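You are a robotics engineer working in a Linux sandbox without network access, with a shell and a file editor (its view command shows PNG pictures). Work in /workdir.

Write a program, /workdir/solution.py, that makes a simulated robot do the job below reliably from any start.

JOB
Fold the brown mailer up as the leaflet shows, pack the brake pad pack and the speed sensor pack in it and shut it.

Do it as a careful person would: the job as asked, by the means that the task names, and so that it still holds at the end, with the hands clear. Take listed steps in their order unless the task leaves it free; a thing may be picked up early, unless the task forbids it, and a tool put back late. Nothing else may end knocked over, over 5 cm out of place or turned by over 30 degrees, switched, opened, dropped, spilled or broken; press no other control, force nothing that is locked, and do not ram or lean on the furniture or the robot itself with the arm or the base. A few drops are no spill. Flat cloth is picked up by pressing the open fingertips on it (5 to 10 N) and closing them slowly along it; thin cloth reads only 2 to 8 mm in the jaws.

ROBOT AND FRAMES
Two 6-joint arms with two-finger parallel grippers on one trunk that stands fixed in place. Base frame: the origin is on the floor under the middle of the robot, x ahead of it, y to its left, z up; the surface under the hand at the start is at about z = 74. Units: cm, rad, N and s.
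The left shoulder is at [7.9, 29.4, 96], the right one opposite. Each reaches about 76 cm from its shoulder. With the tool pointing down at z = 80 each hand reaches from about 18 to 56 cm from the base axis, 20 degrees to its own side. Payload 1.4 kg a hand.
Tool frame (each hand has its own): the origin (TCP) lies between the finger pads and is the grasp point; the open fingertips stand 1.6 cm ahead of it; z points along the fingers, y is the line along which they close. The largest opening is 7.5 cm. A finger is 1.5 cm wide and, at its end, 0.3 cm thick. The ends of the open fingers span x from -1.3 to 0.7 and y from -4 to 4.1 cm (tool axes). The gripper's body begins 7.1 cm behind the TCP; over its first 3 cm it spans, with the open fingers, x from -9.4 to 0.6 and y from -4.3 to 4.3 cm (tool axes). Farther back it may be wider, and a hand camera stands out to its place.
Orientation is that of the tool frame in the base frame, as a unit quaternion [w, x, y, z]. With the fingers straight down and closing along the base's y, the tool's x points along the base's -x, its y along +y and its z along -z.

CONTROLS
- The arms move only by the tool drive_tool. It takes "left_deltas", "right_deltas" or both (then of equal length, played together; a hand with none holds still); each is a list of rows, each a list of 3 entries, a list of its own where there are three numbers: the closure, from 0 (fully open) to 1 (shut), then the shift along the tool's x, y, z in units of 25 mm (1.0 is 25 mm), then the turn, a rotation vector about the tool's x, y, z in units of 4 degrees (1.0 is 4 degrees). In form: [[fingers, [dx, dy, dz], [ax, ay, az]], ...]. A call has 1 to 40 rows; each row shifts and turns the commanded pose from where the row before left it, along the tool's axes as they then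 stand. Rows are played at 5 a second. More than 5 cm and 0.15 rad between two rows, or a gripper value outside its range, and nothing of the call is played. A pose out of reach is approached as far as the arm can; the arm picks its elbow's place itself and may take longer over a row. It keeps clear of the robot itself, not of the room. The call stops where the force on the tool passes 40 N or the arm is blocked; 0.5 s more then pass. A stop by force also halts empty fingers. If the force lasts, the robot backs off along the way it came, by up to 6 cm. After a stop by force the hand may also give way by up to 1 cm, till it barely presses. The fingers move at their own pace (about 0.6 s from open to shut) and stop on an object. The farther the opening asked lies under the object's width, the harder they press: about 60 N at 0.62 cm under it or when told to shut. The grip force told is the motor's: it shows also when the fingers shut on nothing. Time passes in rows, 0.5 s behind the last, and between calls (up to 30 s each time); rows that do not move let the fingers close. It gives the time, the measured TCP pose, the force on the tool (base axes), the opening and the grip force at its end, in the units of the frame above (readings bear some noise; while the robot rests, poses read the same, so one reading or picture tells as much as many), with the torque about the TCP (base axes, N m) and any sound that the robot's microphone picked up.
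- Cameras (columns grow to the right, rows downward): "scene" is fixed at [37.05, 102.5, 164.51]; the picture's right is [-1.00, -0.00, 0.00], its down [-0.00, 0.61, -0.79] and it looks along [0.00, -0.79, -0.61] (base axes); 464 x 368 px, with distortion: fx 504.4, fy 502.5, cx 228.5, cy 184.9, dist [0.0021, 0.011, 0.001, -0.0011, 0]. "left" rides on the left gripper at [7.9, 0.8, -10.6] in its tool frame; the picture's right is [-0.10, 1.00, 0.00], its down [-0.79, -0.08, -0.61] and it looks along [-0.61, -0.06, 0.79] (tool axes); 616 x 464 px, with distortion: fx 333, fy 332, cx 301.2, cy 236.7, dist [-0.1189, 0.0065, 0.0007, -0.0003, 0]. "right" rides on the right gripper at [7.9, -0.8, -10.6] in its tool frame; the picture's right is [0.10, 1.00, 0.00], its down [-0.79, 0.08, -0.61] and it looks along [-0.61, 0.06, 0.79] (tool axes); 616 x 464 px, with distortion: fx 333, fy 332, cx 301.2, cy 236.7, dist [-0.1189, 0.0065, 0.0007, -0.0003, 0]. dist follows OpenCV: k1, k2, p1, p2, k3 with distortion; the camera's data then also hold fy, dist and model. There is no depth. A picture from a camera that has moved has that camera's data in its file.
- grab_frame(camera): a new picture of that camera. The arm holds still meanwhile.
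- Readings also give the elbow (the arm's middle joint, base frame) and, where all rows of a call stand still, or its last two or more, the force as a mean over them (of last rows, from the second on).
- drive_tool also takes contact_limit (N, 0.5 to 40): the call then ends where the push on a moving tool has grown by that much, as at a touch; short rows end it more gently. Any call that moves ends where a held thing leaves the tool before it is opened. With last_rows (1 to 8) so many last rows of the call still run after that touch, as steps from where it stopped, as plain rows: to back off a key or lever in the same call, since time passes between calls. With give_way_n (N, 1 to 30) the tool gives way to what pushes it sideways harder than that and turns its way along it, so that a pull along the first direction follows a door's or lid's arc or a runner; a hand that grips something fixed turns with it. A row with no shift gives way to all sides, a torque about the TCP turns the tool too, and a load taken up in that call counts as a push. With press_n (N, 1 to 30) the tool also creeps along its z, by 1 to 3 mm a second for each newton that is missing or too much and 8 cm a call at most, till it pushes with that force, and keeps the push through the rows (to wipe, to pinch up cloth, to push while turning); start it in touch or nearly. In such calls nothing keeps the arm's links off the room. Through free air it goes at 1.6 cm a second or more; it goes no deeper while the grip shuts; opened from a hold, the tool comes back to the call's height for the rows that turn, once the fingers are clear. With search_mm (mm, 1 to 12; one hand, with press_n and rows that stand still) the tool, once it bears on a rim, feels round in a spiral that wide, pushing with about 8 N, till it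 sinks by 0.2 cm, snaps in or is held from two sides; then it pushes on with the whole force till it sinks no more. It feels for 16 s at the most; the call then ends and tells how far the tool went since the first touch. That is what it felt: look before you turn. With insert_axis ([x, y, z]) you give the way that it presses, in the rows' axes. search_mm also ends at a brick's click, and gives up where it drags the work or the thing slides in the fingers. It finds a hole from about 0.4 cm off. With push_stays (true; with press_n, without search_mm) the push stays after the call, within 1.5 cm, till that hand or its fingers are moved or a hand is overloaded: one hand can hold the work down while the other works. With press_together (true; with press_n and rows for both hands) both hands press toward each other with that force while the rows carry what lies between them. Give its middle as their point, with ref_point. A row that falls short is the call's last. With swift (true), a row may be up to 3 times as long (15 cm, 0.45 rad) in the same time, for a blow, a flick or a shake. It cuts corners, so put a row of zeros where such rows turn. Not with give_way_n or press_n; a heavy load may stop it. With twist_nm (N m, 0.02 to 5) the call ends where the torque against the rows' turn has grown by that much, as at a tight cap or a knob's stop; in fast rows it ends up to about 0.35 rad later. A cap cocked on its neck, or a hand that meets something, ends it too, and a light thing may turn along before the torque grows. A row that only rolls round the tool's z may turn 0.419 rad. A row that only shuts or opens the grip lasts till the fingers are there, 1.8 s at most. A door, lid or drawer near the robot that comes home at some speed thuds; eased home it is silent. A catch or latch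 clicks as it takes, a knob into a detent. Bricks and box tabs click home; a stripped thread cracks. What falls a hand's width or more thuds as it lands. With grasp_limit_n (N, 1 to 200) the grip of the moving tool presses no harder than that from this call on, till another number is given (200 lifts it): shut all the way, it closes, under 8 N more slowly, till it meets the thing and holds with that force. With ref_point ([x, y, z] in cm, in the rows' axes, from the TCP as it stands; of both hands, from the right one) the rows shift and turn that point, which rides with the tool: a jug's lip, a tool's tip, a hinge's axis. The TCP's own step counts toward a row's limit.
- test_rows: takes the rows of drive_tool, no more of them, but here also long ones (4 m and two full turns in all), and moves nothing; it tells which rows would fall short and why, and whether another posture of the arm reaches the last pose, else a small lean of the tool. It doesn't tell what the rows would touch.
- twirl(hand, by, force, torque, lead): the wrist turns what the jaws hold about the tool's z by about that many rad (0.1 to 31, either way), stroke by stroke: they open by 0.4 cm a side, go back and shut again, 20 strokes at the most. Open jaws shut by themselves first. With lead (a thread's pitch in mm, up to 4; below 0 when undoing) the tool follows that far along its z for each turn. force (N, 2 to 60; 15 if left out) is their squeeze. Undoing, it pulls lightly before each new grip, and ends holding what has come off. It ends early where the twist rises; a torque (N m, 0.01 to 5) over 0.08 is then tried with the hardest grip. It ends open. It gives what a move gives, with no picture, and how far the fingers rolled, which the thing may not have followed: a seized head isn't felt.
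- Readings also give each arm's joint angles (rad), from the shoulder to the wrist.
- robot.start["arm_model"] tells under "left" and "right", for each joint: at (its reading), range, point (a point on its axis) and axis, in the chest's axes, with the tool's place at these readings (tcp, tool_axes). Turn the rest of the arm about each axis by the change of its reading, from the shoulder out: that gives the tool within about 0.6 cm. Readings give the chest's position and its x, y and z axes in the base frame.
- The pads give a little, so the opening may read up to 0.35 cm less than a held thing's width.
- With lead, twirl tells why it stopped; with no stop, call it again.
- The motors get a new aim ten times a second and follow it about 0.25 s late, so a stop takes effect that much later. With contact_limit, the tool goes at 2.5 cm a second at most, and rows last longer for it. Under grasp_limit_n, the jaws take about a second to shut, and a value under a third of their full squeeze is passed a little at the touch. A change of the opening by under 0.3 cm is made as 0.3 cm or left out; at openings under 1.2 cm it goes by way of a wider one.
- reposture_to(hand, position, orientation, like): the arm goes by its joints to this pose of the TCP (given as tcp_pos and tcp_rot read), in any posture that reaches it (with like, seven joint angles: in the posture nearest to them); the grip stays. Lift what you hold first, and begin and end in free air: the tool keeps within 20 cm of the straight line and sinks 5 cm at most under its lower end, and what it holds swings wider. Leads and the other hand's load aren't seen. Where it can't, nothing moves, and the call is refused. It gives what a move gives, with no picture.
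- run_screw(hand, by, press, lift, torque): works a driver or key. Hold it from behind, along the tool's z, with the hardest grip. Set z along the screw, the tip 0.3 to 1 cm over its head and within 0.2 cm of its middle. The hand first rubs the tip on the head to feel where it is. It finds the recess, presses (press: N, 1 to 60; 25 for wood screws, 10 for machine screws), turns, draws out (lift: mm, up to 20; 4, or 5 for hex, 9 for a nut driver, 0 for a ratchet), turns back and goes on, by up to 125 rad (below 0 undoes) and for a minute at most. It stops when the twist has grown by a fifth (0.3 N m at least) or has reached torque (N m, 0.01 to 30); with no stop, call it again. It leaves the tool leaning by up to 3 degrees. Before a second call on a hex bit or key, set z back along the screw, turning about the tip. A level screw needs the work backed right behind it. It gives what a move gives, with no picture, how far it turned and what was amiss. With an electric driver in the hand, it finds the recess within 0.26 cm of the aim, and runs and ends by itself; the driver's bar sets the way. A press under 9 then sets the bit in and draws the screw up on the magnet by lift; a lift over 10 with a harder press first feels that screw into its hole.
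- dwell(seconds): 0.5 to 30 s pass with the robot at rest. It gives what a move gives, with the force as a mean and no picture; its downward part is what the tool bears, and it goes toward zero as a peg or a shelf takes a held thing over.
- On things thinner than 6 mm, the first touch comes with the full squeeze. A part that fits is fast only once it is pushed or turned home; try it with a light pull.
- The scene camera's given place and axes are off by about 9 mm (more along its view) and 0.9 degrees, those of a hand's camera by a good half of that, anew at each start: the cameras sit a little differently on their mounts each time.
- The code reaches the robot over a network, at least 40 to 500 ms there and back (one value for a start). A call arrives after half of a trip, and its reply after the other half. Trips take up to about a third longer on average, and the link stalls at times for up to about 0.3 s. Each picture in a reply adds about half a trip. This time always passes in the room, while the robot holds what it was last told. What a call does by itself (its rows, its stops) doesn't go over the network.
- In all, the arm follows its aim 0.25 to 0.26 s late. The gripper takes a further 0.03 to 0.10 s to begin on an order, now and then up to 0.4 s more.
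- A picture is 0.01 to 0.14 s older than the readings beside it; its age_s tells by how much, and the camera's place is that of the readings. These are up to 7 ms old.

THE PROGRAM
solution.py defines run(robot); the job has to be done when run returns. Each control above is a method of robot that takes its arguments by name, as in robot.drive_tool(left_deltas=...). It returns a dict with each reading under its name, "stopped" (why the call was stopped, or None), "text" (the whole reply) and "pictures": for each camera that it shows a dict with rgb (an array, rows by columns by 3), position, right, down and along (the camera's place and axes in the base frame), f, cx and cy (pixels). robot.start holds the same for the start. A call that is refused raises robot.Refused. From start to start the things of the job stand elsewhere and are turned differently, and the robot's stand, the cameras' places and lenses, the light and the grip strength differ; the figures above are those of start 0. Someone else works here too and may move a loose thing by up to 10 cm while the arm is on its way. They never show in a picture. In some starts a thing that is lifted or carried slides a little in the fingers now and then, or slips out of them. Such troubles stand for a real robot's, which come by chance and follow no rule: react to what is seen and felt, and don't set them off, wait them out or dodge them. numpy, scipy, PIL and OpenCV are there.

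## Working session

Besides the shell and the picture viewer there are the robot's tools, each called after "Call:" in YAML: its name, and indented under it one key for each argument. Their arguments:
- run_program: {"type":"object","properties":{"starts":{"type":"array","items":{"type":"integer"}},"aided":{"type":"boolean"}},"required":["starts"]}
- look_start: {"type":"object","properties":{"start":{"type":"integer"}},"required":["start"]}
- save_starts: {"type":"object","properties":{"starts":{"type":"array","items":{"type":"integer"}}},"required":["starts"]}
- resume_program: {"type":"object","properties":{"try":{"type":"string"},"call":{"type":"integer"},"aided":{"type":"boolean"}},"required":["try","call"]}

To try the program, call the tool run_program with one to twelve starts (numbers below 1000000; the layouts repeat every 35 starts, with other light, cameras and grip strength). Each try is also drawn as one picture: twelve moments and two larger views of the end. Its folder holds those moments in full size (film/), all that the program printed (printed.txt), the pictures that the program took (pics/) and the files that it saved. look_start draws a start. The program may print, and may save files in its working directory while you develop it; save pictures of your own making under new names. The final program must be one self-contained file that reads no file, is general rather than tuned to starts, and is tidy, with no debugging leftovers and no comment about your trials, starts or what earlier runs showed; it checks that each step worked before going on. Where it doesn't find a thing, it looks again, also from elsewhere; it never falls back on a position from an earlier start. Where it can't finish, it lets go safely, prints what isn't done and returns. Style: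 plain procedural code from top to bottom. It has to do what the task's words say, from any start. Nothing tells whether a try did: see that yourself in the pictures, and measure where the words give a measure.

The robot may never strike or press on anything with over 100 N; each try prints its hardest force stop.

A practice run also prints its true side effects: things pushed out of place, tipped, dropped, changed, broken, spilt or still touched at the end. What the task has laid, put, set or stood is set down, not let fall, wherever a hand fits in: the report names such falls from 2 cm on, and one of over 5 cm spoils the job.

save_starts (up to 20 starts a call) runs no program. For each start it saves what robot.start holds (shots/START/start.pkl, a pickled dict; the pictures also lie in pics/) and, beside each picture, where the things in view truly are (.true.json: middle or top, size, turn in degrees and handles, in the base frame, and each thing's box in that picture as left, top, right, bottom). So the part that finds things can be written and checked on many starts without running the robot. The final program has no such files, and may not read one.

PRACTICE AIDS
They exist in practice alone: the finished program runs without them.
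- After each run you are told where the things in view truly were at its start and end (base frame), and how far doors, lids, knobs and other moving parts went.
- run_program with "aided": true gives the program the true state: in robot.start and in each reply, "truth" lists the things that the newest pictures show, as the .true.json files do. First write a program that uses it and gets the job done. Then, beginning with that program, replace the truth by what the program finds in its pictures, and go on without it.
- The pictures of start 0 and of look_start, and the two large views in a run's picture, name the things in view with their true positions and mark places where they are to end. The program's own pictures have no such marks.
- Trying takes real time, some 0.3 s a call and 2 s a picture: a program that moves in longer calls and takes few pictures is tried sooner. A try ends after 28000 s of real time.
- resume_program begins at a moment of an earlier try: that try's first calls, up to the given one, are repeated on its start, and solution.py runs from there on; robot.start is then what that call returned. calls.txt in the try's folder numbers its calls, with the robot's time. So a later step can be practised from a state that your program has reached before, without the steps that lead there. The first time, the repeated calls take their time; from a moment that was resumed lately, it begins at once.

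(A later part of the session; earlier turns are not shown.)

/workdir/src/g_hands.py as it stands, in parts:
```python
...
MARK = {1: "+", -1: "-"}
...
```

View /workdir/runs/166_start64/film.png

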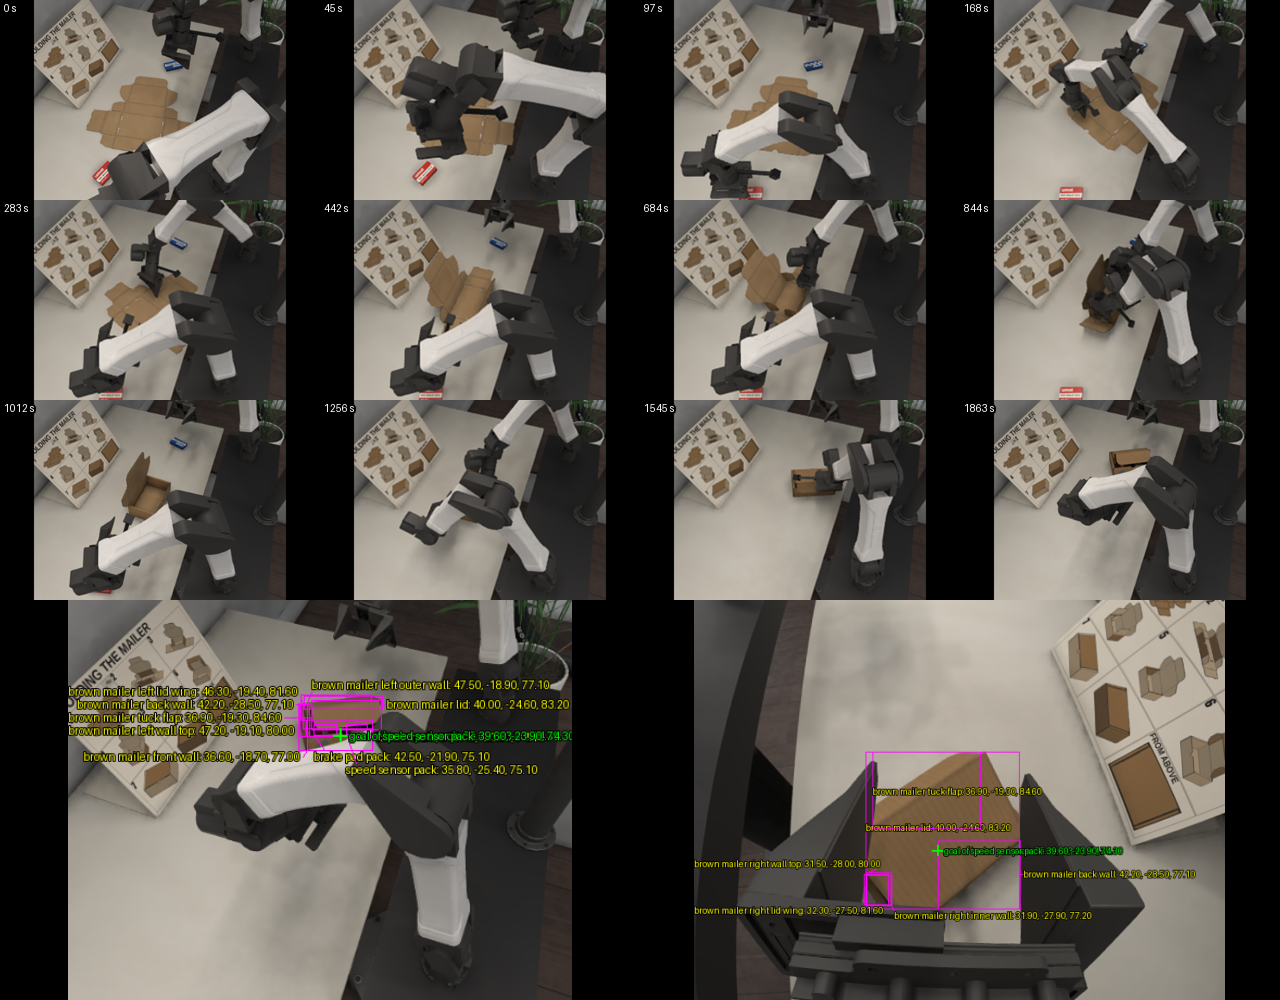

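```bash
cd /workdir && sed -n '115,175p' runs/166_start64/log.txt | cut -c1-260; cat src/m_job.py
```

```text
t1114 MARK pack_both call 534
t1114 plan right 0.77 [4. 0. 0.] tilt90 az-130 | [-4.  0.  0.] tilt90 az60
t1130  obs538 lr 0.89  [ 40.9  -0.1 -93.4] err[ 0.3 -0.8 -1. ]  
t1145  obs548 r 0.91  [ 40.9  -0.1 -89.5] err[ 0.1 -0.7 -0.7]  
t1182  obs564 lr 0.94  [ 41.   -0.1 -89.8] err[ 0.2 -0.8 -1.1] tuck=31/32 
t1182 MARK crease the tuck call 564
t1182 plan left 1.00 [-4.  0.  0.] tilt0 az0 
t1194  obs568 lr 0.91  [ 41.1  -0.  -89.9] err[ 0.3 -0.7 -1.2]  
t1218  obs575 lr 0.91  [ 42.    0.1 -89.5] err[ 0.3 -0.6 -0.8] tuck=67/67 
t1218 MARK fold the tuck call 575
t1218 plan left 0.85 [0. 0. 0.] tilt90 az-35 | [4. 0. 0.] tilt90 az110
t1231  obs579 lr 0.95  [ 41.9  -0.  -89.4] err[ 0.1 -0.7 -0.7]  
t1245  obs589 l 0.91  [ 40.8  -0.1 -91. ] err[ 0.1 -0.8 -1.6]  
t1305  obs624 lr 0.93  [ 40.7  -0.1 -89.2] err[ 0.2 -0.8 -1. ] wing-=91/93 
t1305 MARK fold a wing call 624
t1305 plan right 0.89 [0. 0. 0.] tilt90 az-145 | [-4.  0.  0.] tilt90 az70
t1319  obs628 lr 0.93  [ 40.6  -0.2 -89.1] err[ 0.1 -0.9 -1. ] wing-=89/93 
t1337  obs642 r 0.90  [ 40.3  -0.1 -89.8] err[ 0.1 -0.8 -0.4] wing-=89/93 
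t1393  obs675 lr 0.94  [ 40.5  -0.1 -90.2] err[ 0.2 -0.8 -1. ] wing-=87/93 wing+=93/94 
t1393 MARK fold a wing call 675
t1393 DONE fold_lid front=90 back=90 tuck=64 fe+=90 be+=90 wing+=93 outer+=90 top+=82 inner+=98 fe-=90 be-=90 wing-=87 outer-=90 top-=82 inner-=98
t1393 MARK fold_lid call 675
t1393 gapes []
t1393 plan right 0.36 [0. 0. 0.] tilt10 az180 
t1403 miss r 1.58 [ -8. -24.  13.  45.   0.  -2.] [43. 46. 39. 74.  2. 48.]
t1403  obs678 lr 0.95  [ 40.5  -0.1 -90.1] err[ 0.2 -0.7 -0.9] wing-=87/93 
t1494  obs724 lr 0.89  [  33.1  -10.3 -156.9] err[-0.1 -0.9 -0.7] lid=27/27 tuck=88/88 wing-=89/92 
t1494 MARK shut the lid call 724
t1494 gapes []
t1494 plan left 0.39 [0. 0. 0.] tilt0 az0 
t1508  obs728 lr 0.90  [  32.9  -10.2 -157. ] err[-0.3 -0.7 -0.9] wing-=89/92 
t1588  obs764 lr 0.91  [  33.6  -11.8 -156.9] err[-0.3 -0.8 -1.2] lid=56/54 tuck=66/66 
t1588 MARK shut the lid call 764
t1588 gapes []
t1588 plan left 0.32 [0. 0. 0.] tilt0 az0 
t1601  obs768 lr 0.91  [  33.5  -12.  -156.9] err[-0.3 -0.9 -1.1]  
t1679  obs804 lr 0.90  [  35.4  -16.1 -157.5] err[-0.4 -0.9 -1.3] lid=51/50 tuck=84/84 
t1679 MARK shut the lid call 804
t1679 gapes []
t1679 plan left 0.32 [0. 0. 0.] tilt0 az0 
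t1694  obs808 lr 0.91  [  35.4  -16.1 -157.3] err[-0.4 -0.9 -1. ]  
t1773  obs842 lr 0.90  [  37.4  -20.2 -157.6] err[-0.3 -0.9 -1.2] lid=48/47 tuck=84/84 
t1773 MARK shut the lid call 842
t1773 gapes []
t1773 plan right 0.33 [2. 0. 0.] tilt0 az0 
t1783  obs845 lr 0.81  [  37.5  -20.2 -157.3] err[-0.2 -1.  -0.9]  
t1848  obs874 lr 0.85  [  39.   -24.6 -151.3] err[-0.4 -1.  -1.1] lid=54/53 tuck=84/84 
t1848 MARK shut the lid call 874
t1848 gapes []
t1848 GAVE UP could not shut the lid
t1848 ! GAVE UP could not shut the lid
t1862   TRUE end [  39.4  -23.6 -150.2] front=90 back=90 lid=53 tuck=84 fe+?=90 be+?=90 wing+=94 outer+=90 top+=82 inner+=97 fe-?=90 be-?=90 wing-=92 outer-=90 top-=82 inner-?=98


# ---------------------------------------------------------------- the job

def fold(name):
    return S["folds"][name]


def bring_home(slack):
    achieve("bring the box home", lambda: near_to(S["home"], slack), lambda: carry_box(S["home"]), tries=6)


def bend(what, name, least, step, most=130, ease=0):
    """Works on one crease until it rests at some least angle, which is eased with each attempt."""
    def from_home():
        if S["attempt"]:
            bring_home(1.0)
        step()

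    achieve(what, lambda: fold(name) >= least - ease * S["attempt"], from_home, {name: range(0, most + 1, 5)}, tries=5)


def lay_out():
    survey()
    choose_places()
    dev_note("places", S["first"], S["home"])
    withdraw()
    for name in PACKS:
        achieve("set the %s aside" % name, lambda: name in S["packs"] and not in_the_way(S["packs"][name]["at"]), lambda: park(name))
    achieve("turn the blank", lambda: near_to(S["first"], 4) and room_for_walls(S["box"]) > 0.4, lambda: drag_blank(S["first"]), tries=10)
    track(views_round(5))


def fold_front_and_back():
    shapes = [(share * angle, angle) for share in (0, 1) for angle in range(0, 96, 5)]
    achieve("raise the front and back walls", lambda: min(fold("front"), fold("back")) - fold("base") > 40, raise_walls,
            {("base", "back"): shapes, "back": (), "front": range(0, 96, 5)}, tries=6)
    bring_home(2.5)
    bend("stand the front wall up", "front", 86, lambda: overbend_front(1), ease=2)


def fold_ears():
    bring_home(3.5)
    for name in ("back ear+", "front ear+", "back ear-", "front ear-"):
        bend("fold the " + name[:-1], name, 78, lambda: fold_ear(name))


def lift_flap(side, least):
    bend("raise a side wall", "outer" + MARK[side], least, lambda: raise_side(side), 90)


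def lock_side(side):
    def step():
        bring_home(2.5)
        lift_flap(side, 30)
        roll_side(side)

    flap = tuple(name + MARK[side] for name in ("outer", "top", "inner"))
    shapes = [(90, 82, 98), (90, 70, 108)] + [(a, b, c) for a in (40, 55, 70, 85) for b in (5, 25, 45, 65) for c in (5, 25, 45, 65)]
    S["clicks"] = 0
    achieve("lock a side wall", lambda: S["clicks"] and rolled(side), step,
            {flap: shapes, **{name: () for name in flap}, "back": range(50, 95, 5), "wing" + MARK[side]: range(0, 80, 8)}, tries=6)
    fix({**dict(zip(flap, shapes[0])), "front ear" + MARK[side]: 90, "back ear" + MARK[side]: 90, "front": 89, "back": 90, "base": 0})


def fold_sides():
    for side in (-1, 1):
        lift_flap(side, 33)
    for side in (1, -1):
        lock_side(side)


def pack_both():
    for name, side in ((BRAKE, -1), (SENSOR, 1)):
        achieve("pack the " + name, lambda: stowed(name), lambda: put_in(name, side), tries=6)
        S["packs"].pop(name)


def fold_lid():
    bend("crease the tuck", "tuck", 25, crease_tuck)
    bend("fold the tuck", "tuck", 50, palm_tuck)
    for side in (-1, 1):
        bend("fold a wing", "wing" + MARK[side], 84, lambda: fold_wing(side))


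def shut_lid():
    def step():
        if fold("lid") > 72:
            return press_lid()
        if fold("lid") < 25:
            bring_home(2.0)
        swing_lid()

    shapes = [(lid, tuck) for lid in range(0, 66, 8) for tuck in (65, 80)] + [(lid, 178 - lid) for lid in range(70, 92, 3)]
    achieve("shut the lid", lid_is_shut, step, {("lid", "tuck"): shapes, "lid": (), "tuck": ()}, tries=5)


STAGES = (lay_out, fold_front_and_back, fold_ears, fold_sides, pack_both, fold_lid, shut_lid)


def run(robot):
    set_up(robot)
    left = list(STAGES)
    try:
        while left:
            left[0]()
            left.pop(0)
    except (Hitch, robot.Refused) as hitch:
        print("Stopped: %s. Not done: %s." % (hitch, ", ".join(stage.__name__.replace("_", " ") for stage in left)))
    for ending in (hands_off, withdraw) if left else (withdraw,):
        try:
            ending()
        except (Hitch, robot.Refused) as hitch:
            print("While taking the hands away: %s." % hitch)
```

```bash
cd /workdir && cat src/x_dev.py; cat src/g_hands.py
```

```text
import pickle, time, copy
np.set_printoptions(precision=1, suppress=True, linewidth=200)
NAMES={'front wall':'front','back wall':'back','lid':'lid','tuck flap':'tuck'}
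for w,m in (('right','+'),('left','-')):
    NAMES.update({w+' front ear':'front ear'+m,w+' back ear':'back ear'+m,w+' lid wing':'wing'+m,w+' outer wall':'outer'+m,w+' wall top':'top'+m,w+' inner wall':'inner'+m})
DEV={'log':None,'adopt':False,'scene':False,'n':0}
def say(*a):
    line=' '.join(str(x) for x in ('t%.0f'%S['reply']['t'],)+a)
    if DEV['log']: DEV['log'].write(line+'\n'); DEV['log'].flush()
    else: print(line)
def dev_reply(reply):
    if DEV['log']:
        with open('trace.pkl','ab') as f: pickle.dump(dict(n=S['robot'].n,t=reply['t'],stopped=reply['stopped'],box=S['box'].copy(),**{h:dict(q=S[h]['q'].copy(),aim=S[h]['aim'].copy(),tip=to_mailer(pose_of(h)[0]),want=S[h]['force'].copy(),F=np.array(reply[h+'_wrist_force']),M=np.array(reply[h+'_ft_torque']),op=S[h]['opening'],asked=S[h]['asked'],sq=S[h]['squeeze']) for h in HANDS}),f)
    if reply['stopped'] or 'out of reach' in reply['text']:
        say('STOP',(reply['stopped'] or '').split(';')[0][11:90],[l[-110:] for l in reply['text'].split('\n') if 'reach' in l] or '')
        if 'left the tool' not in (reply['stopped'] or ''):
            h='left' if 'left hand' in (reply['stopped'] or '') else 'right'
            say('  at',h,pose_of(h)[0],to_mailer(pose_of(h)[0]),'q',S[h]['q'],'F',np.array(reply[h+'_wrist_force']),'want',S[h]['force'][:3],(reply['stopped'] or '')[85:300])
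    if reply.get('heard'): say('HEARD',reply['heard'])
def ang(R): return 'tilt%.0f az%.0f'%(np.degrees(np.arccos(np.clip(-R[2,2],-1,1))),np.degrees(np.arctan2(R[1,2],R[0,2])))
def dev_plan(p):
    o=p.get('other')
    if 'reply' in S: say('plan',p['hand'],'%.2f'%p['score'],p['shift'],ang(p['axes']),'| %s %s'%(o['shift'],ang(o['axes'])) if o and 'axes' in o else '')
def dev_lack(l): DEV['lack']=l
def dev_travel(hand,n):
    if DEV['lack']>0: say('travel',hand,n,'%.2f'%-DEV['lack'])
def dev_miss(h,goal,miss):
    e=np.linalg.norm(pose_of(h)[0]-goal['tip']); DEV.setdefault('miss',[]).append(e)
    if e>1.3 or S.get('misses'): say('miss',h[0],'%.2f'%e,(miss*1e3).round(),np.degrees(S[h]['q']).round())
def dev_note(*a): say(*a)
def dev_step(what): mark(what)
def read_truth(r):
    return {t['name'].replace('brown mailer ','').replace('brown mailer','base'):t for t in r.get('truth') or []}
def rep(h,tag=''):
    o,B=box_frame(S['box']); a=S[h]
    say(tag,h[0],'tip',to_mailer(pose_of(h)[0]),'F',B.T@S['reply'][h+'_wrist_force'],'op',a['opening'],a['squeeze'])
_settle=settle
def settle(h,goal,*a,**k):
    if S.get('verbose',0)>1 and S.get('only',h)==h: say('   before settle',to_mailer(pose_of(h)[0])-to_mailer(goal['tip']))
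    _settle(h,goal,*a,**k)
def dev_stop(h,goal):
    if S.get('verbose') and S.get('only',h)==h:
        rep(h,'%s'%to_mailer(goal['tip']))
        if (S['verbose']>2 or S.get('cam')) and (goal.get('touch') or goal.get('grip')): peek(cams=S.get('cam',(h,)))
class Counted:
    def __init__(s,robot,n=0): s.r=robot; s.last=robot.start; s.n=n; s.start=robot.start; s.Refused=robot.Refused
    def __getattr__(s,name):
        def call(**k):
            s.n+=1
            s.last=getattr(s.r,name)(**k)
            return s.last
        return call
def snapshot(): return copy.deepcopy({k:v for k,v in S.items() if k not in('robot','reply')})
def mark(tag):
    say('MARK',tag,'call',S['robot'].n)
    pickle.dump(snapshot(),open('state_%d.pkl'%S['robot'].n,'wb'))
def run_dir(run):
    import glob
    return glob.glob('/workdir/runs/%s'%(run if isinstance(run,str) else '%03d_*'%run))[0]
def resume(robot,run,call):
    S.clear(); S.update(pickle.load(open(run_dir(run)+'/state_%d.pkl'%call,'rb')))
    S['robot']=Counted(robot,call); S['reply']=dict(robot.start); S.setdefault('fixed',{}); [S[h].setdefault('bumps',[]) for h in HANDS]; S['attempt']=0; S['verbose']=0; S.pop('only',0); S.pop('cam',0); DEV['log']=open('log.txt','w')
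    old={h:S[h]['q'].copy() for h in HANDS}; wait(0.5)
    if max(np.abs(old[h]-S[h]['q']).max() for h in HANDS)>.015: say('REPLAY DIFFERS',[(S[h]['q']-old[h])*1e3 for h in HANDS])
def begin(robot):
    set_up(Counted(robot)); DEV['log']=open('log.txt','w')
CENTRES={'base':(0,0),'lid':(0,16.94),'tuck':(0,24.97),'back':(0,8.55),'front':(0,-8.5)}
for s_,m in ((1,'+'),(-1,'-')): CENTRES.update({n+m:(s_*x,y) for n,(x,y) in {'wing':(10.31,17.04),'front ear':(11.47,-8.42),'back ear':(11.47,8.45),'outer':(12.22,0),'top':(15.46,0),'inner':(18.57,0)}.items()})
def true_state(T,folds,box):
    folds=dict(folds); known={NAMES[n]:t['now'] for n,t in T.items() if n in NAMES}; folds.update(known)
    pts={NAMES.get(n,n):np.array(t['centre']) for n,t in T.items() if n in NAMES or n=='base'}
    free=[n for n in folds if n not in known]; x0=np.array([folds[n] for n in free])
    if 'base' in T: box=np.r_[T['base']['centre'][:2],box[2]+wrap(T['base']['yaw']-box[2])]
    def res(x):
        o,B=box_frame(x[:3]); pl=folded(dict(folds,**dict(zip(free,x[3:]))))
        return np.concatenate([o+B@(pl[n][0]@np.r_[CENTRES[n],MID]+pl[n][1])-p for n,p in pts.items()]+[(x[3:]-x0)*.002,(x[:3]-box)*.002])
    r=least_squares(res,np.r_[box,x0]); folds.update(zip(free,r.x[3:]))
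    if abs(folds['base'])<.8: folds['base']=0.
    return r.x[:3],folds,np.abs(r.fun).max()
def short(n): return n.replace('front ear','fe').replace('back ear','be')
def show(folds): return ' '.join('%s=%.0f'%(short(n),a) for n,a in folds.items() if abs(a)>1.5)
def peek(tag='',cams=('scene',),quiet=False):
    T={}
    for c in cams: T.update(read_truth(S['robot'].grab_frame(camera=c)))
    box,folds,e=true_state(T,S['folds'],S['box'])
    if not quiet: say('  TRUE',tag,box,show({n+'?'*(n!='base' and n not in [NAMES.get(k) for k in T]):a for n,a in folds.items() if tag or abs(a-S.get('shown',FLAT)[n])>1.5}))
    if not quiet: S['shown']={n:a if tag or abs(a-S.get('shown',FLAT)[n])>1.5 else S.get('shown',FLAT)[n] for n,a in folds.items()}
    return box,folds
_view_of=view_of
def view_of(hand,picture):
    raw=dict(hand=hand,picture=dict(picture,rgb=cv2.imencode('.png',np.asarray(picture['rgb']))[1]),arms={h:{k:S[h][k] for k in('q','lag','opening')} for h in HANDS},truth=getattr(S['robot'],'last',{}).get('truth'),t=S['reply']['t'],call=S['robot'].n)
    v=_view_of(hand,picture); v['raw']=raw; return v
def cook(raw):
    for h in HANDS: S[h].update(raw['arms'][h])
    v=_view_of(raw['hand'],dict(raw['picture'],rgb=cv2.imdecode(raw['picture']['rgb'],1))); v['raw']=raw; return v
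def compare(T,worked=()):
    if not T: return ''
    box,folds,e=true_state(T,S['folds'],S['box']); known=[NAMES[n] for n in T if n in NAMES]+['base']; wk=[n for k in worked or () for n in np.atleast_1d(k)]
    d=S['box']-box; d[2]=wrap(d[2])
    return 'err%s %s'%(d,' '.join('%s=%.0f/%.0f'%(short(n),S['folds'][n],folds[n]) for n in known if abs(S['folds'][n]-folds[n])>3 or n in wk and len(wk)<5))
_track=track
def track(views,worked=None,stir=1.0):
    before=snapshot(); t0=time.process_time(); ok=_track(views,worked,stir); T={}
    for v in views: T.update(read_truth(v['raw']))
    if DEV['scene']: T.update(read_truth(S['robot'].grab_frame(camera='scene')))
    if DEV['log']:
        for k in ('inside','apart'): before.pop(k)
        pickle.dump(dict(S=before,raws=[v['raw'] for v in views],worked=worked,stir=stir,T=T),open('obs_%04d.pkl'%S['robot'].n,'wb'))
    say(' obs%d'%S['robot'].n,''.join(v['hand'][0] for v in views),'%.2f'%S['share'],'' if ok else 'LOST',S['box'],compare(T,worked) or ' '.join('%s=%.0f'%(short(n),S['folds'][n]) for k in worked or () for n in np.atleast_1d(k)),'cpu%.0f'%(time.process_time()-t0) if time.process_time()-t0>2 else '')
    return ok
_note_pack=note_pack
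def note_pack(name,views):
    ok=_note_pack(name,views); T={}
    for v in views: T.update(read_truth(v['raw']))
    p=S['packs'].get(name)
    say(' pack',name[:5],(p['at'],round(p['yaw']),p['size'][2],round(p['miss'],2)) if ok else 'LOST',(T[name]['centre'],T[name]['yaw']) if name in T else '')
    return ok
def stages(first,last=99):
    try:
        for st in STAGES[first:last+1]:
            st(); say('DONE',st.__name__,show(S['folds'])); mark(st.__name__)
    except Hitch as e:
        say('GAVE UP',e); print('GAVE UP',e); hands_off()
    withdraw()
_print=print
def print(*a):
    _print(*a)
    if DEV['log']: say('!',*a)
def dev_share(s): S['share']=s
def dev_slack(reply):
    if not reply['stopped']: say('STOP SLACK',reply['text'][:600].replace('\n',' | '))


# ---------------------------------------------------------------- what every step needs

ALL = tuple(PANELS)
MARK = {1: "+", -1: "-"}


def posture_stop(hand, q):
    """The stop of an open hand at a posture that is given for the left arm, and mirrored for the right."""
    p, R = true_pose(hand, np.array(q) * [SIDE[hand], 1, 1, 1, SIDE[hand], SIDE[hand]])
    return stop(p + TIP * R[:, 2], R, JAW)


def withdraw(hands=HANDS, fully=False):
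    """Takes hands to where they are out of the way and their cameras see the mailer; fully, to their shoulders."""
    for hand in hands:
        aside = np.clip(SIDE[hand] * S["box"][1], -25, 0) + np.clip(SIDE[hand] * S["box"][1] - 10, 0, 25) * hemmed_in(OTHER[hand])
        swing = min(0.45 + aside / 45, S[hand]["outmost"] - 0.27 * hemmed_in(hand), widest_swing(hand))
        rest = posture_stop(hand, [swing, -0.07, 1.6, 1.45, 0, 0] if fully or hemmed_in(hand) else [swing, 0.36, 1.85, 1.29, -1.03, 1.1])
        if np.linalg.norm(pose_of(hand)[0] - rest["tip"]) > 4:
            get_to(hand, rest)


def free_hands():
    return [hand for hand in HANDS if np.linalg.norm(S[hand]["force"]) < 3]


def observe(worked=None, stir=1.0):
    """Brings the belief up to date with a picture from each hand that bears no load. Says whether they fit."""
    return track([look(hand) for hand in free_hands()], worked, stir)


def overlooks(point):
    """Ways for a hand to stand off a point so that its camera sees it past the chest; with what each costs."""
    return [(R, 1 + R[2, 2] + max(1 - gap_to_chest(to_room(point + R @ [4, 0, -13])) / 9, 0), -15 * R[:, 2])
            for R, _ in pokes([1, 0], range(0, 360, 30), (0, 25, 50), 0)]


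def views_round(count):
    """Views of the mailer from postures that differ as much as they can."""
    views = []
    for hand in HANDS:
        withdraw([OTHER[hand]])
        way, taken = [stop([0, 2, 4], opening=JAW)], [S[hand]["q"]]
        goals = [in_room(plan, way)[0] for plan in rate(hand, way, overlooks(way[0]["tip"]), 999) if plan["score"] > 0.9 and gap_to_other(plan) > 6]
        postures = np.array([inverse(hand, goal["tip"], goal["R"])[0] for goal in goals])
        for _ in range(count if goals else 0):
            k = np.linalg.norm((postures[:, None] - taken) * [2, 2, 2, 1, 1, 0.4], axis=2).min(1).argmax()
            taken.append(postures[k])
            if reaches(hand, goals[k]):
                views.append(look(hand))
    withdraw()
    return views


def go(plan, way):
    if not move(plan["hand"], in_room(plan, way)):
        raise Hitch("the %s hand was held up" % plan["hand"])


def approach(plan, first):
    """The chosen hand comes to a stop and makes sure from there where the mailer is."""
    travel(plan["hand"], in_room(plan, [first])[0])
    before = S["box"].copy()
    if not observe(stir=0.5) or np.abs((S["box"] - before) * [1, 1, 0.3]).max() > 2.5:
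        raise Hitch("the mailer is not where it was")


def follow(plan, way):
    approach(plan, way[0])
    go(plan, way[1:])


def press(plan, force):
    """Sets a closed hand on its spot and keeps it pressing there."""
    follow(plan, [stop([0, 0, 4]), stop([0, 0, 1.1], exact=0.25), stop([0, 0, 0.3], step=0.3), stop([0, 0, 0.3], force=-force * UP)])
    if plan["hand"] in free_hands():
        raise Hitch("the %s hand cannot hold the mailer down" % plan["hand"])


def let_go(hand, opening=0.0):
    """Takes the load off a hand, opens it if asked, and draws it back along its fingers or upward."""
    tip, R = pose_of(hand)
    move(hand, [stop(tip, R, S[hand]["asked"])])
    if opening:
        jaws(hand, opening, 3)
    away = -R[:, 2] if opening else unit(UP - R[:, 2])
    for back in (6.5 * away, 4 * away, 2 * (away + UP), 2 * away, 2 * UP):
        q, room = joints_for(hand, tip + back - TIP * R[:, 2], R)
        if room > 0 and gap_to_body(hand, q) > 1 and gap_to_other(standing(hand, q)) > min(gap_to_other(standing(hand)) - 0.5, 4):
            return move(hand, [stop(tip + back, R, S[hand]["asked"], step=2)])


def hands_off():
    """Sets down what is carried, and lets go of everything."""
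    S.pop("hold", None)
    for hand in sorted(HANDS, key=lambda hand: np.linalg.norm(S[hand]["force"])):
        tip, R = pose_of(hand)
        if S[hand]["load"] and S[hand]["squeeze"] > 8:
            for height in np.arange(tip[2] - 1, TABLE, -1):
                lower = stop([*tip[:2], height], R, S[hand]["asked"], step=0.5, near=1.2)
                if joints_for(hand, lower["tip"] - TIP * R[:, 2], R)[1] < 0 or not move(hand, [lower]):
                    break
        S[hand]["load"] = 0.0
        if tip[2] < TABLE + 22:
            let_go(hand, np.clip(S[hand]["asked"] + 1.4, 3, JAW))


def take_stock(worked):
    """Looks at what a step has done, if need be from other sides."""
    withdraw(free_hands())
    if not observe(worked):
        hands_off()
        anywhere = {name: range(0, 121, 8) for name in ALL[1:] if S["folds"][name] > 10}
        if not any(track(views_round(count), {**worked, **anywhere}, 2.0) for count in (3, 5)):
            raise Hitch("the mailer is not to be seen")


def achieve(what, done, step, worked=None, tries=4):
    """Repeats a step until the pictures show that it is done; worked names the creases that it bends."""
    outer, S["attempt"] = S["attempt"], 0
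    while not done():
        attempt = S["attempt"]
        if attempt == tries:
            raise Hitch("could not " + what)
        try:
            step()
        except Hitch as hitch:
            print("%s: %s" % (what, hitch))
            hands_off()
        S["attempt"] = attempt + 1
        take_stock(worked or {})
        if S.get("hold") and not done():
            release()
            take_stock(worked or {})
        dev_step(what)
    S["attempt"] = outer


def riding(name, point, folds, **more):
    """A stop that rides on a panel."""
    R, t = folded(dict(S["folds"], **folds))[name]
    return stop(R @ np.asarray(point, float) + t, R, folds=folds, **more)
```

```bash
cd /workdir && cat trc.py; python3 trc.py 166_start64 1400 1480 r | cut -c1-200; grep -A6 "DONE fold_lid" runs/166_start65/log.txt | cut -c1-200
```

```text
import sys,glob,pickle,numpy as np
np.set_printoptions(precision=1,suppress=True,linewidth=220)
d=glob.glob('/workdir/runs/%s*'%sys.argv[1])[0]; a,b=int(sys.argv[2]),int(sys.argv[3]); hands=[h for h in ('left','right') if h[0] in (sys.argv[4] if len(sys.argv)>4 else 'lr')]
f=open(d+'/trace.pkl','rb')
while True:
    try: r=pickle.load(f)
    except EOFError: break
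    if a<=r['t']<=b:
        c,s=np.cos(np.radians(r['box'][2])),np.sin(np.radians(r['box'][2])); B=np.array([[c,-s,0],[s,c,0],[0,0,1]])
        print(('%d t%.0f '%(r['n'],r['t'])+' | '.join('%s %s F%s w%s op%.2f/%.2f sq%.0f'%(h[0],r[h]['tip'],(B.T@r[h]['F']).round(),(B.T@r[h]['want'][:3]).round(),r[h]['op'],r[h]['asked'],r[h]['sq']) for h in hands)+(' STOP '+r['stopped'][11:60] if r['stopped'] else '')).replace('. ',' ').replace('.]',']').replace('  ',' ').replace('  ',' ').replace('[ ','[').replace(' ]',']'))
676 t1403 r [-1.2 5.4 22.2] F[5 -6 -3] w[0 0 0] op4.60/4.60 sq0
679 t1405 r [0.5 4.6 19.5] F[-12 11 5] w[0 0 0] op4.60/4.60 sq0
680 t1407 r [-0 5.2 19.7] F[3 -4 1] w[0 0 0] op4.60/4.60 sq0
681 t1408 r [0.2 5 19.6] F[8 -10 -4] w[0 0 0] op4.60/4.60 sq0
682 t1409 r [0.4 4.9 19.4] F[-11 9 4] w[0 0 0] op4.60/4.60 sq0
683 t1410 r [0.4 4.9 19.4] F[-10 9 4] w[0 0 0] op4.60/4.60 sq0
684 t1412 r [0.7 2.1 15.4] F[-7 9 4] w[0 1 -3] op4.29/4.20 sq0
685 t1413 r [0.8 2.5 15.5] F[10 -9 1] w[0 1 -3] op4.30/4.20 sq0
686 t1414 r [0.6 2.7 15.1] F[10 -9 1] w[0 1 -3] op4.30/4.20 sq0
687 t1415 r [0.2 2.7 15] F[10 -8 0] w[0 1 -3] op4.30/4.20 sq0
688 t1416 r [-0.3 2.7 14.9] F[-7 9 4] w[0 1 -3] op4.30/4.20 sq1
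689 t1418 r [-0.1 2.5 14.9] F[-10 9 3] w[0 1 -3] op2.54/2.70 sq4
690 t1419 r [-0.1 2.5 14.7] F[-0 -2 5] w[0 1 -3] op2.53/2.70 sq3
691 t1421 r [0.7 0.4 14.2] F[-7 7 3] w[0 0 -1] op2.58/2.70 sq3
692 t1422 r [0.6 0.4 14.1] F[-0 3 7] w[0 0 -1] op2.57/2.70 sq2
693 t1423 r [0.2 0.5 13.8] F[1 -1 5] w[0 0 -1] op2.58/2.70 sq3
694 t1424 r [-0.2 0.8 13.2] F[10 -6 3] w[0 0 -1] op2.58/2.70 sq2
695 t1425 r [-0.3 0.3 13.3] F[-6 7 -0] w[0 0 -1] op2.58/2.70 sq3
696 t1427 r [0.4 -1.7 12.6] F[-6 4 2] w[0 1 -1] op2.57/2.70 sq1
697 t1428 r [0.4 -1.1 12.8] F[0 0 6] w[0 1 -1] op2.58/2.70 sq2
698 t1429 r [0.2 -0.7 12.3] F[7 -6 3] w[0 1 -1] op2.57/2.70 sq2
699 t1430 r [-0.1 -1.3 11.8] F[8 -6 2] w[0 1 -1] op2.58/2.70 sq2
700 t1432 r [0.4 -2.8 10.9] F[1 1 5] w[0 1 -1] op2.57/2.70 sq2
701 t1433 r [0.4 -2.3 10.3] F[7 -4 4] w[0 1 -1] op2.57/2.70 sq1
702 t1434 r [0.3 -2.1 10.2] F[7 -5 4] w[0 1 -1] op2.57/2.70 sq2
703 t1435 r [-0 -1.9 10.6] F[0 -2 -4] w[0 1 -1] op2.58/2.70 sq2
704 t1436 r [-0.3 -2 10.6] F[3 1 1] w[0 1 -1] op2.57/2.70 sq2
705 t1438 r [0.2 -3.5 9.4] F[-1 -1 6] w[0 1 -1] op2.57/2.70 sq2
706 t1439 r [0.4 -2.8 9] F[7 -4 5] w[0 1 -1] op2.58/2.70 sq3
707 t1440 r [0.3 -2.8 8.9] F[6 -4 4] w[0 1 -1] op2.58/2.70 sq2
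708 t1441 r [0.4 -2.7 8.7] F[7 -5 5] w[0 1 -1] op2.58/2.70 sq2
709 t1442 r [-0 -2.7 9.3] F[-8 2 -3] w[0 1 -1] op2.58/2.70 sq2
710 t1444 r [0.5 -3.7 8.2] F[-0 0 5] w[0 1 -1] op2.58/2.70 sq3
711 t1445 r [0.5 -3.2 7.8] F[5 -4 7] w[0 1 -1] op2.58/2.70 sq2
712 t1446 r [0.4 -3.1 7.8] F[7 -4 5] w[0 1 -1] op2.60/2.70 sq4
713 t1447 r [0.4 -3.2 7.4] F[-4 -0 5] w[0 1 -1] op2.61/2.70 sq3
714 t1448 r [0.4 -3.2 7.4] F[2 -3 6] w[0 1 -1] op2.60/2.70 sq3
715 t1451 r [0.4 -3.9 8.7] F[-0 -1 -4] w[0 1 -1] op2.71/2.80 sq4
716 t1454 r [0.7 -4 8.5] F[8 -5 3] w[0 1 -2] op2.89/3.00 sq3
717 t1457 r [0.7 -4.4 8.2] F[7 -5 4] w[0 1 -3] op4.36/4.50 sq3
718 t1466 r [0.9 -4 7.1] F[-0 -1 18] w[0 1 -14] op6.34/6.50 sq3
719 t1475 r [1 -3.9 7] F[0 -1 17] w[0 1 -14] op6.35/6.50 sq4
t1390 DONE fold_lid front=89 back=90 tuck=65 fe+=90 be+=90 wing+=89 outer+=90 top+=82 inner+=98 fe-=90 be-=90 wing-=90 outer-=90 top-=82 inner-=98
t1390 MARK fold_lid call 680
t1390 gapes []
t1390 plan right 0.40 [0. 0. 0.] tilt10 az180 
t1400  obs683 lr 0.91  [ 40.8   0.2 -90.9] err[ 0.2 -0.1 -0.6] wing+=88/92 
t1421 STOP row 1 (right hand): the held thing left the tool 
t1428 STOP row 4 (right hand): the held thing left the tool 
```

```bash
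cd /workdir && for d in runs/14[0-9]_* runs/159_* runs/163_* runs/166_*; do n=$(grep -c "MARK shut the lid" $d/log.txt 2>/dev/null); [ "$n" != "0" ] && [ -n "$n" ] && echo -n "$(basename $d | sed 's/_start/:/')=$n "; done; echo; python3 trc.py 166_start64 1475 1500 r | cut -c1-200; echo; python3 trc.py 166_start65 1398 1480 r | cut -c1-200; python3 trc.py 166_start64 1508 1580 l | cut -c1-200
```

```text
144:1025=1 144:1026=2 144:1027=1 144:1029=1 144:1030=1 144:1031=2 144:1032=1 144:1033=1 144:1034=2 144:1042=1 147:26=5 147:33=5 148:1026=1 159:47=1 159:49=2 159:50=1 159:51=1 159:52=1 159:53=3 159:54=1 159:55=1 159:56=2 159:57=1 159:58=1 163:131=1 163:173=1 163:43=2 163:59=1 163:60=1 163:62=2 163:63=1 163:66=1 163:76=2 166:118=2 166:166=1 166:183=2 166:64=5 166:65=2 166:67=1 166:69=2 166:70=1 166:71=1 166:78=3 
719 t1475 r [1 -3.9 7] F[0 -1 17] w[0 1 -14] op6.35/6.50 sq4
720 t1483 r [0.9 -3.8 7] F[2 -1 16] w[0 1 -14] op6.35/6.50 sq4
721 t1486 r [0.4 -6.8 13.6] F[1 -0 -5] w[0 0 0] op6.61/6.50 sq1
722 t1494 r [27.1 -1.9 25.8] F[4 6 -2] w[0 0 0] op7.50/7.50 sq0

681 t1400 r [-0 4.7 23] F[5 -5 -2] w[0 0 0] op4.56/4.60 sq0
684 t1402 r [0.1 4.8 19] F[-12 11 5] w[0 0 0] op4.56/4.60 sq0
685 t1403 r [0 5.2 19.4] F[-0 -2 -4] w[0 0 0] op4.56/4.60 sq0
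686 t1405 r [0.4 2.6 15.2] F[-8 9 6] w[0 1 -3] op4.24/4.20 sq0
687 t1406 r [0.4 2.9 15.1] F[10 -8 1] w[0 1 -3] op4.24/4.20 sq0
688 t1407 r [0.3 2.8 15] F[8 -8 1] w[0 1 -3] op4.24/4.20 sq0
689 t1408 r [0.1 2.6 15] F[4 -3 -1] w[0 1 -3] op4.28/4.20 sq0
690 t1409 r [-0 2.7 15.1] F[-1 2 0] w[0 1 -3] op4.28/4.20 sq0
691 t1410 r [-0 2.7 15] F[-8 8 5] w[0 1 -3] op2.80/2.70 sq3
692 t1411 r [-0.1 2.7 14.9] F[1 -0 7] w[0 1 -3] op2.76/2.70 sq1
693 t1412 r [-0.1 2.8 14.7] F[10 -8 2] w[0 1 -3] op2.68/2.70 sq1
694 t1413 r [-0.2 2.8 14.6] F[8 -6 3] w[0 1 -3] op2.68/2.70 sq1
695 t1414 r [-0.1 2.7 14.6] F[-8 8 4] w[0 1 -3] op2.68/2.70 sq2
696 t1416 r [-0.1 1 13.9] F[-7 7 3] w[0 0 -1] op2.72/2.70 sq2
697 t1417 r [-0.2 1.1 14] F[2 3 5] w[0 0 -1] op2.72/2.70 sq3
698 t1418 r [-0.2 0.8 13.7] F[4 0 6] w[0 0 -1] op2.72/2.70 sq4
699 t1418 r [-0.2 0.5 13.6] F[2 1 7] w[0 0 -1] op2.72/2.70 sq3
700 t1419 r [-0 0.3 13.1] F[2 -4 7] w[0 0 -1] op2.72/2.70 sq3
701 t1421 r [0.1 -0.1 12.4] F[0 1 2] w[0 1 -1] op2.72/2.70 sq3 STOP row 1 (right hand): the held thing left the tool;
702 t1422 r [0.1 -0.8 12.3] F[-6 5 1] w[0 1 -1] op2.68/2.70 sq2
703 t1423 r [0.1 -0.9 12.1] F[0 2 6] w[0 1 -1] op2.68/2.70 sq2
704 t1424 r [-0.1 -0.9 12.1] F[9 -3 2] w[0 1 -1] op2.68/2.70 sq2
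705 t1425 r [-0.1 -0.9 12.1] F[9 -4 3] w[0 1 -1] op2.72/2.70 sq2
706 t1426 r [-0.2 -0.9 12] F[2 -0 6] w[0 1 -1] op2.72/2.70 sq3
707 t1428 r [0 -1.9 10.9] F[1 -1 1] w[0 1 -1] op2.68/2.70 sq2 STOP row 4 (right hand): the held thing left the tool;
708 t1429 r [0.1 -1.9 10.8] F[2 -1 8] w[0 1 -1] op2.72/2.70 sq2
709 t1430 r [-0.1 -1.9 10.5] F[0 -1 7] w[0 1 -1] op2.72/2.70 sq3
710 t1431 r [-0.3 -2 10.5] F[1 -0 7] w[0 1 -1] op2.72/2.70 sq3
711 t1432 r [-0.2 -2.1 10.2] F[1 1 6] w[0 1 -1] op2.72/2.70 sq4
712 t1434 r [-0.2 -2.6 9.2] F[1 0 0] w[0 1 -1] op2.68/2.70 sq2 STOP row 4 (right hand): the held thing left the tool;
713 t1434 r [-0.2 -2.7 9.2] F[1 -0 6] w[0 1 -1] op2.72/2.70 sq3
714 t1436 r [-0.1 -2.6 9] F[0 -0 7] w[0 1 -1] op2.72/2.70 sq3
715 t1436 r [-0.2 -2.5 9.1] F[-6 5 -3] w[0 1 -1] op2.72/2.70 sq3
716 t1437 r [-0.2 -2.7 8.8] F[-6 4 -3] w[0 1 -1] op2.72/2.70 sq4
717 t1438 r [0 -3.1 7.4] F[-1 0 5] w[0 1 -1] op2.72/2.70 sq2
718 t1439 r [-0 -3 7.6] F[1 0 0] w[0 1 -1] op2.72/2.80 sq4 STOP row 1 (right hand): the held thing left the tool;
719 t1442 r [-0.1 -3.3 8] F[1 -0 -4] w[0 1 -1] op2.72/2.80 sq4
720 t1443 r [-0.3 -3.8 7.6] F[-1 1 3] w[0 1 -1] op2.72/2.80 sq4
721 t1444 r [-0.2 -4 7.3] F[-1 1 4] w[0 1 -1] op2.72/2.80 sq4
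722 t1445 r [-0 -4 7.2] F[-0 1 5] w[0 1 -1] op2.72/2.80 sq4
723 t1447 r [-0 -4 7.5] F[3 -4 -1] w[0 1 -2] op2.80/3.00 sq3
724 t1448 r [-0 -4.2 7.5] F[6 -5 3] w[0 1 -2] op2.80/3.00 sq3
725 t1449 r [-0.1 -4.3 7.4] F[0 -1 4] w[0 1 -2] op2.80/3.00 sq3
726 t1451 r [-0.1 -4.7 7.2] F[7 -5 3] w[0 1 -3] op4.48/4.50 sq1
727 t1452 r [0.1 -5.2 6.8] F[8 -6 2] w[0 1 -3] op4.48/4.50 sq0
728 t1453 r [0.1 -5.3 6.8] F[-6 3 -0] w[0 1 -3] op4.48/4.50 sq1
729 t1454 r [0.2 -5.3 6.8] F[-7 5 1] w[0 1 -3] op4.48/4.50 sq0
730 t1455 r [0.2 -5.2 6.8] F[-2 2 -3] w[0 1 -3] op4.48/4.50 sq0
731 t1464 r [0.2 -5.9 5.2] F[2 -6 14] w[0 1 -14] op6.56/6.50 sq0
732 t1473 r [0.2 -5.8 5.2] F[2 -7 14] w[0 1 -14] op6.56/6.50 sq0
733 t1479 r [0.2 -5.8 5.2] F[1 -5 16] w[0 1 -14] op6.56/6.50 sq0
729 t1510 l [-0.1 -0.4 15.9] F[-2 0 5] w[0 0 0] op4.60/4.60 sq0
730 t1511 l [0.3 -0.1 16] F[-2 9 0] w[0 0 0] op4.60/4.60 sq0
731 t1512 l [0.3 -0.1 15.9] F[-0 7 0] w[0 0 0] op4.60/4.60 sq0
732 t1513 l [0.2 -0.1 16] F[-2 9 -1] w[0 0 0] op4.60/4.60 sq0
733 t1514 l [0.1 -0.5 15.8] F[-0 7 -1] w[0 0 0] op4.60/4.60 sq0
734 t1516 l [0.1 0.1 13.2] F[1 -11 0] w[-0 1 -3] op4.20/4.20 sq0
735 t1518 l [0.1 0.6 13.4] F[0 -1 -3] w[-0 1 -3] op4.20/4.20 sq0
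736 t1519 l [0.1 0.9 13.8] F[0 -1 -4] w[-0 1 -3] op4.20/4.20 sq0
737 t1520 l [0.1 0.8 14.2] F[-0 1 -5] w[-0 1 -3] op4.20/4.20 sq0
738 t1521 l [0.2 0.5 13.1] F[1 -3 6] w[-0 1 -3] op2.73/2.70 sq1
739 t1522 l [0.2 0.5 12.8] F[-1 9 1] w[-0 1 -3] op2.73/2.70 sq0
740 t1523 l [0.1 0.6 12.9] F[-0 2 -4] w[-0 1 -3] op2.72/2.70 sq1
741 t1524 l [0.1 0.8 13.6] F[1 -1 -5] w[-0 1 -3] op2.72/2.70 sq1
742 t1526 l [0.2 -1.1 11.7] F[-1 10 -1] w[0 1 -1] op2.72/2.70 sq0
743 t1528 l [0.3 -2.2 10.1] F[0 6 -2] w[0 1 -1] op2.72/2.70 sq0
744 t1528 l [0.2 -1.8 10.6] F[1 -0 6] w[0 1 -1] op2.73/2.70 sq1
745 t1530 l [0.1 -1.7 10.8] F[1 0 5] w[0 1 -1] op2.73/2.70 sq1
746 t1531 l [0.1 -1.8 10.6] F[1 -1 4] w[0 1 -1] op2.73/2.70 sq1
747 t1532 l [0 -2.1 10.2] F[1 -1 3] w[0 1 -1] op2.73/2.70 sq1
748 t1533 l [0.2 -2.5 9.2] F[1 1 6] w[0 1 -1] op2.73/2.70 sq1
749 t1534 l [0.2 -2.3 9.2] F[1 1 7] w[0 1 -1] op2.74/2.70 sq0
750 t1536 l [0 -2.3 9.3] F[2 2 4] w[0 1 -1] op2.73/2.70 sq1
751 t1536 l [-0 -2.5 9.1] F[1 2 5] w[0 1 -1] op2.73/2.70 sq1
752 t1538 l [-0.1 -3 8.5] F[0 1 3] w[0 1 -1] op2.73/2.70 sq1
753 t1539 l [0 -3.1 7.8] F[2 -0 5] w[0 1 -1] op2.73/2.70 sq1
754 t1542 l [-0.1 -2.7 8.7] F[-0 -0 -4] w[-0 1 -1] op2.73/2.80 sq1
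755 t1545 l [-0.1 -3 8.2] F[1 -8 2] w[0 1 -2] op3.04/3.00 sq1
756 t1548 l [-0 -3.8 7.6] F[-0 -8 1] w[-0 1 -3] op4.38/4.50 sq1
757 t1556 l [0.1 -4.8 6] F[1 -5 15] w[-0 1 -14] op6.49/6.50 sq0
758 t1565 l [0.2 -4.8 6] F[0 -4 15] w[-0 1 -14] op6.49/6.50 sq0
759 t1573 l [0.2 -4.7 6] F[-0 -4 16] w[-0 1 -14] op6.49/6.50 sq0
760 t1576 l [-0.1 -5.9 13.2] F[-0 -0 -5] w[0 0 0] op6.50/6.50 sq0
```

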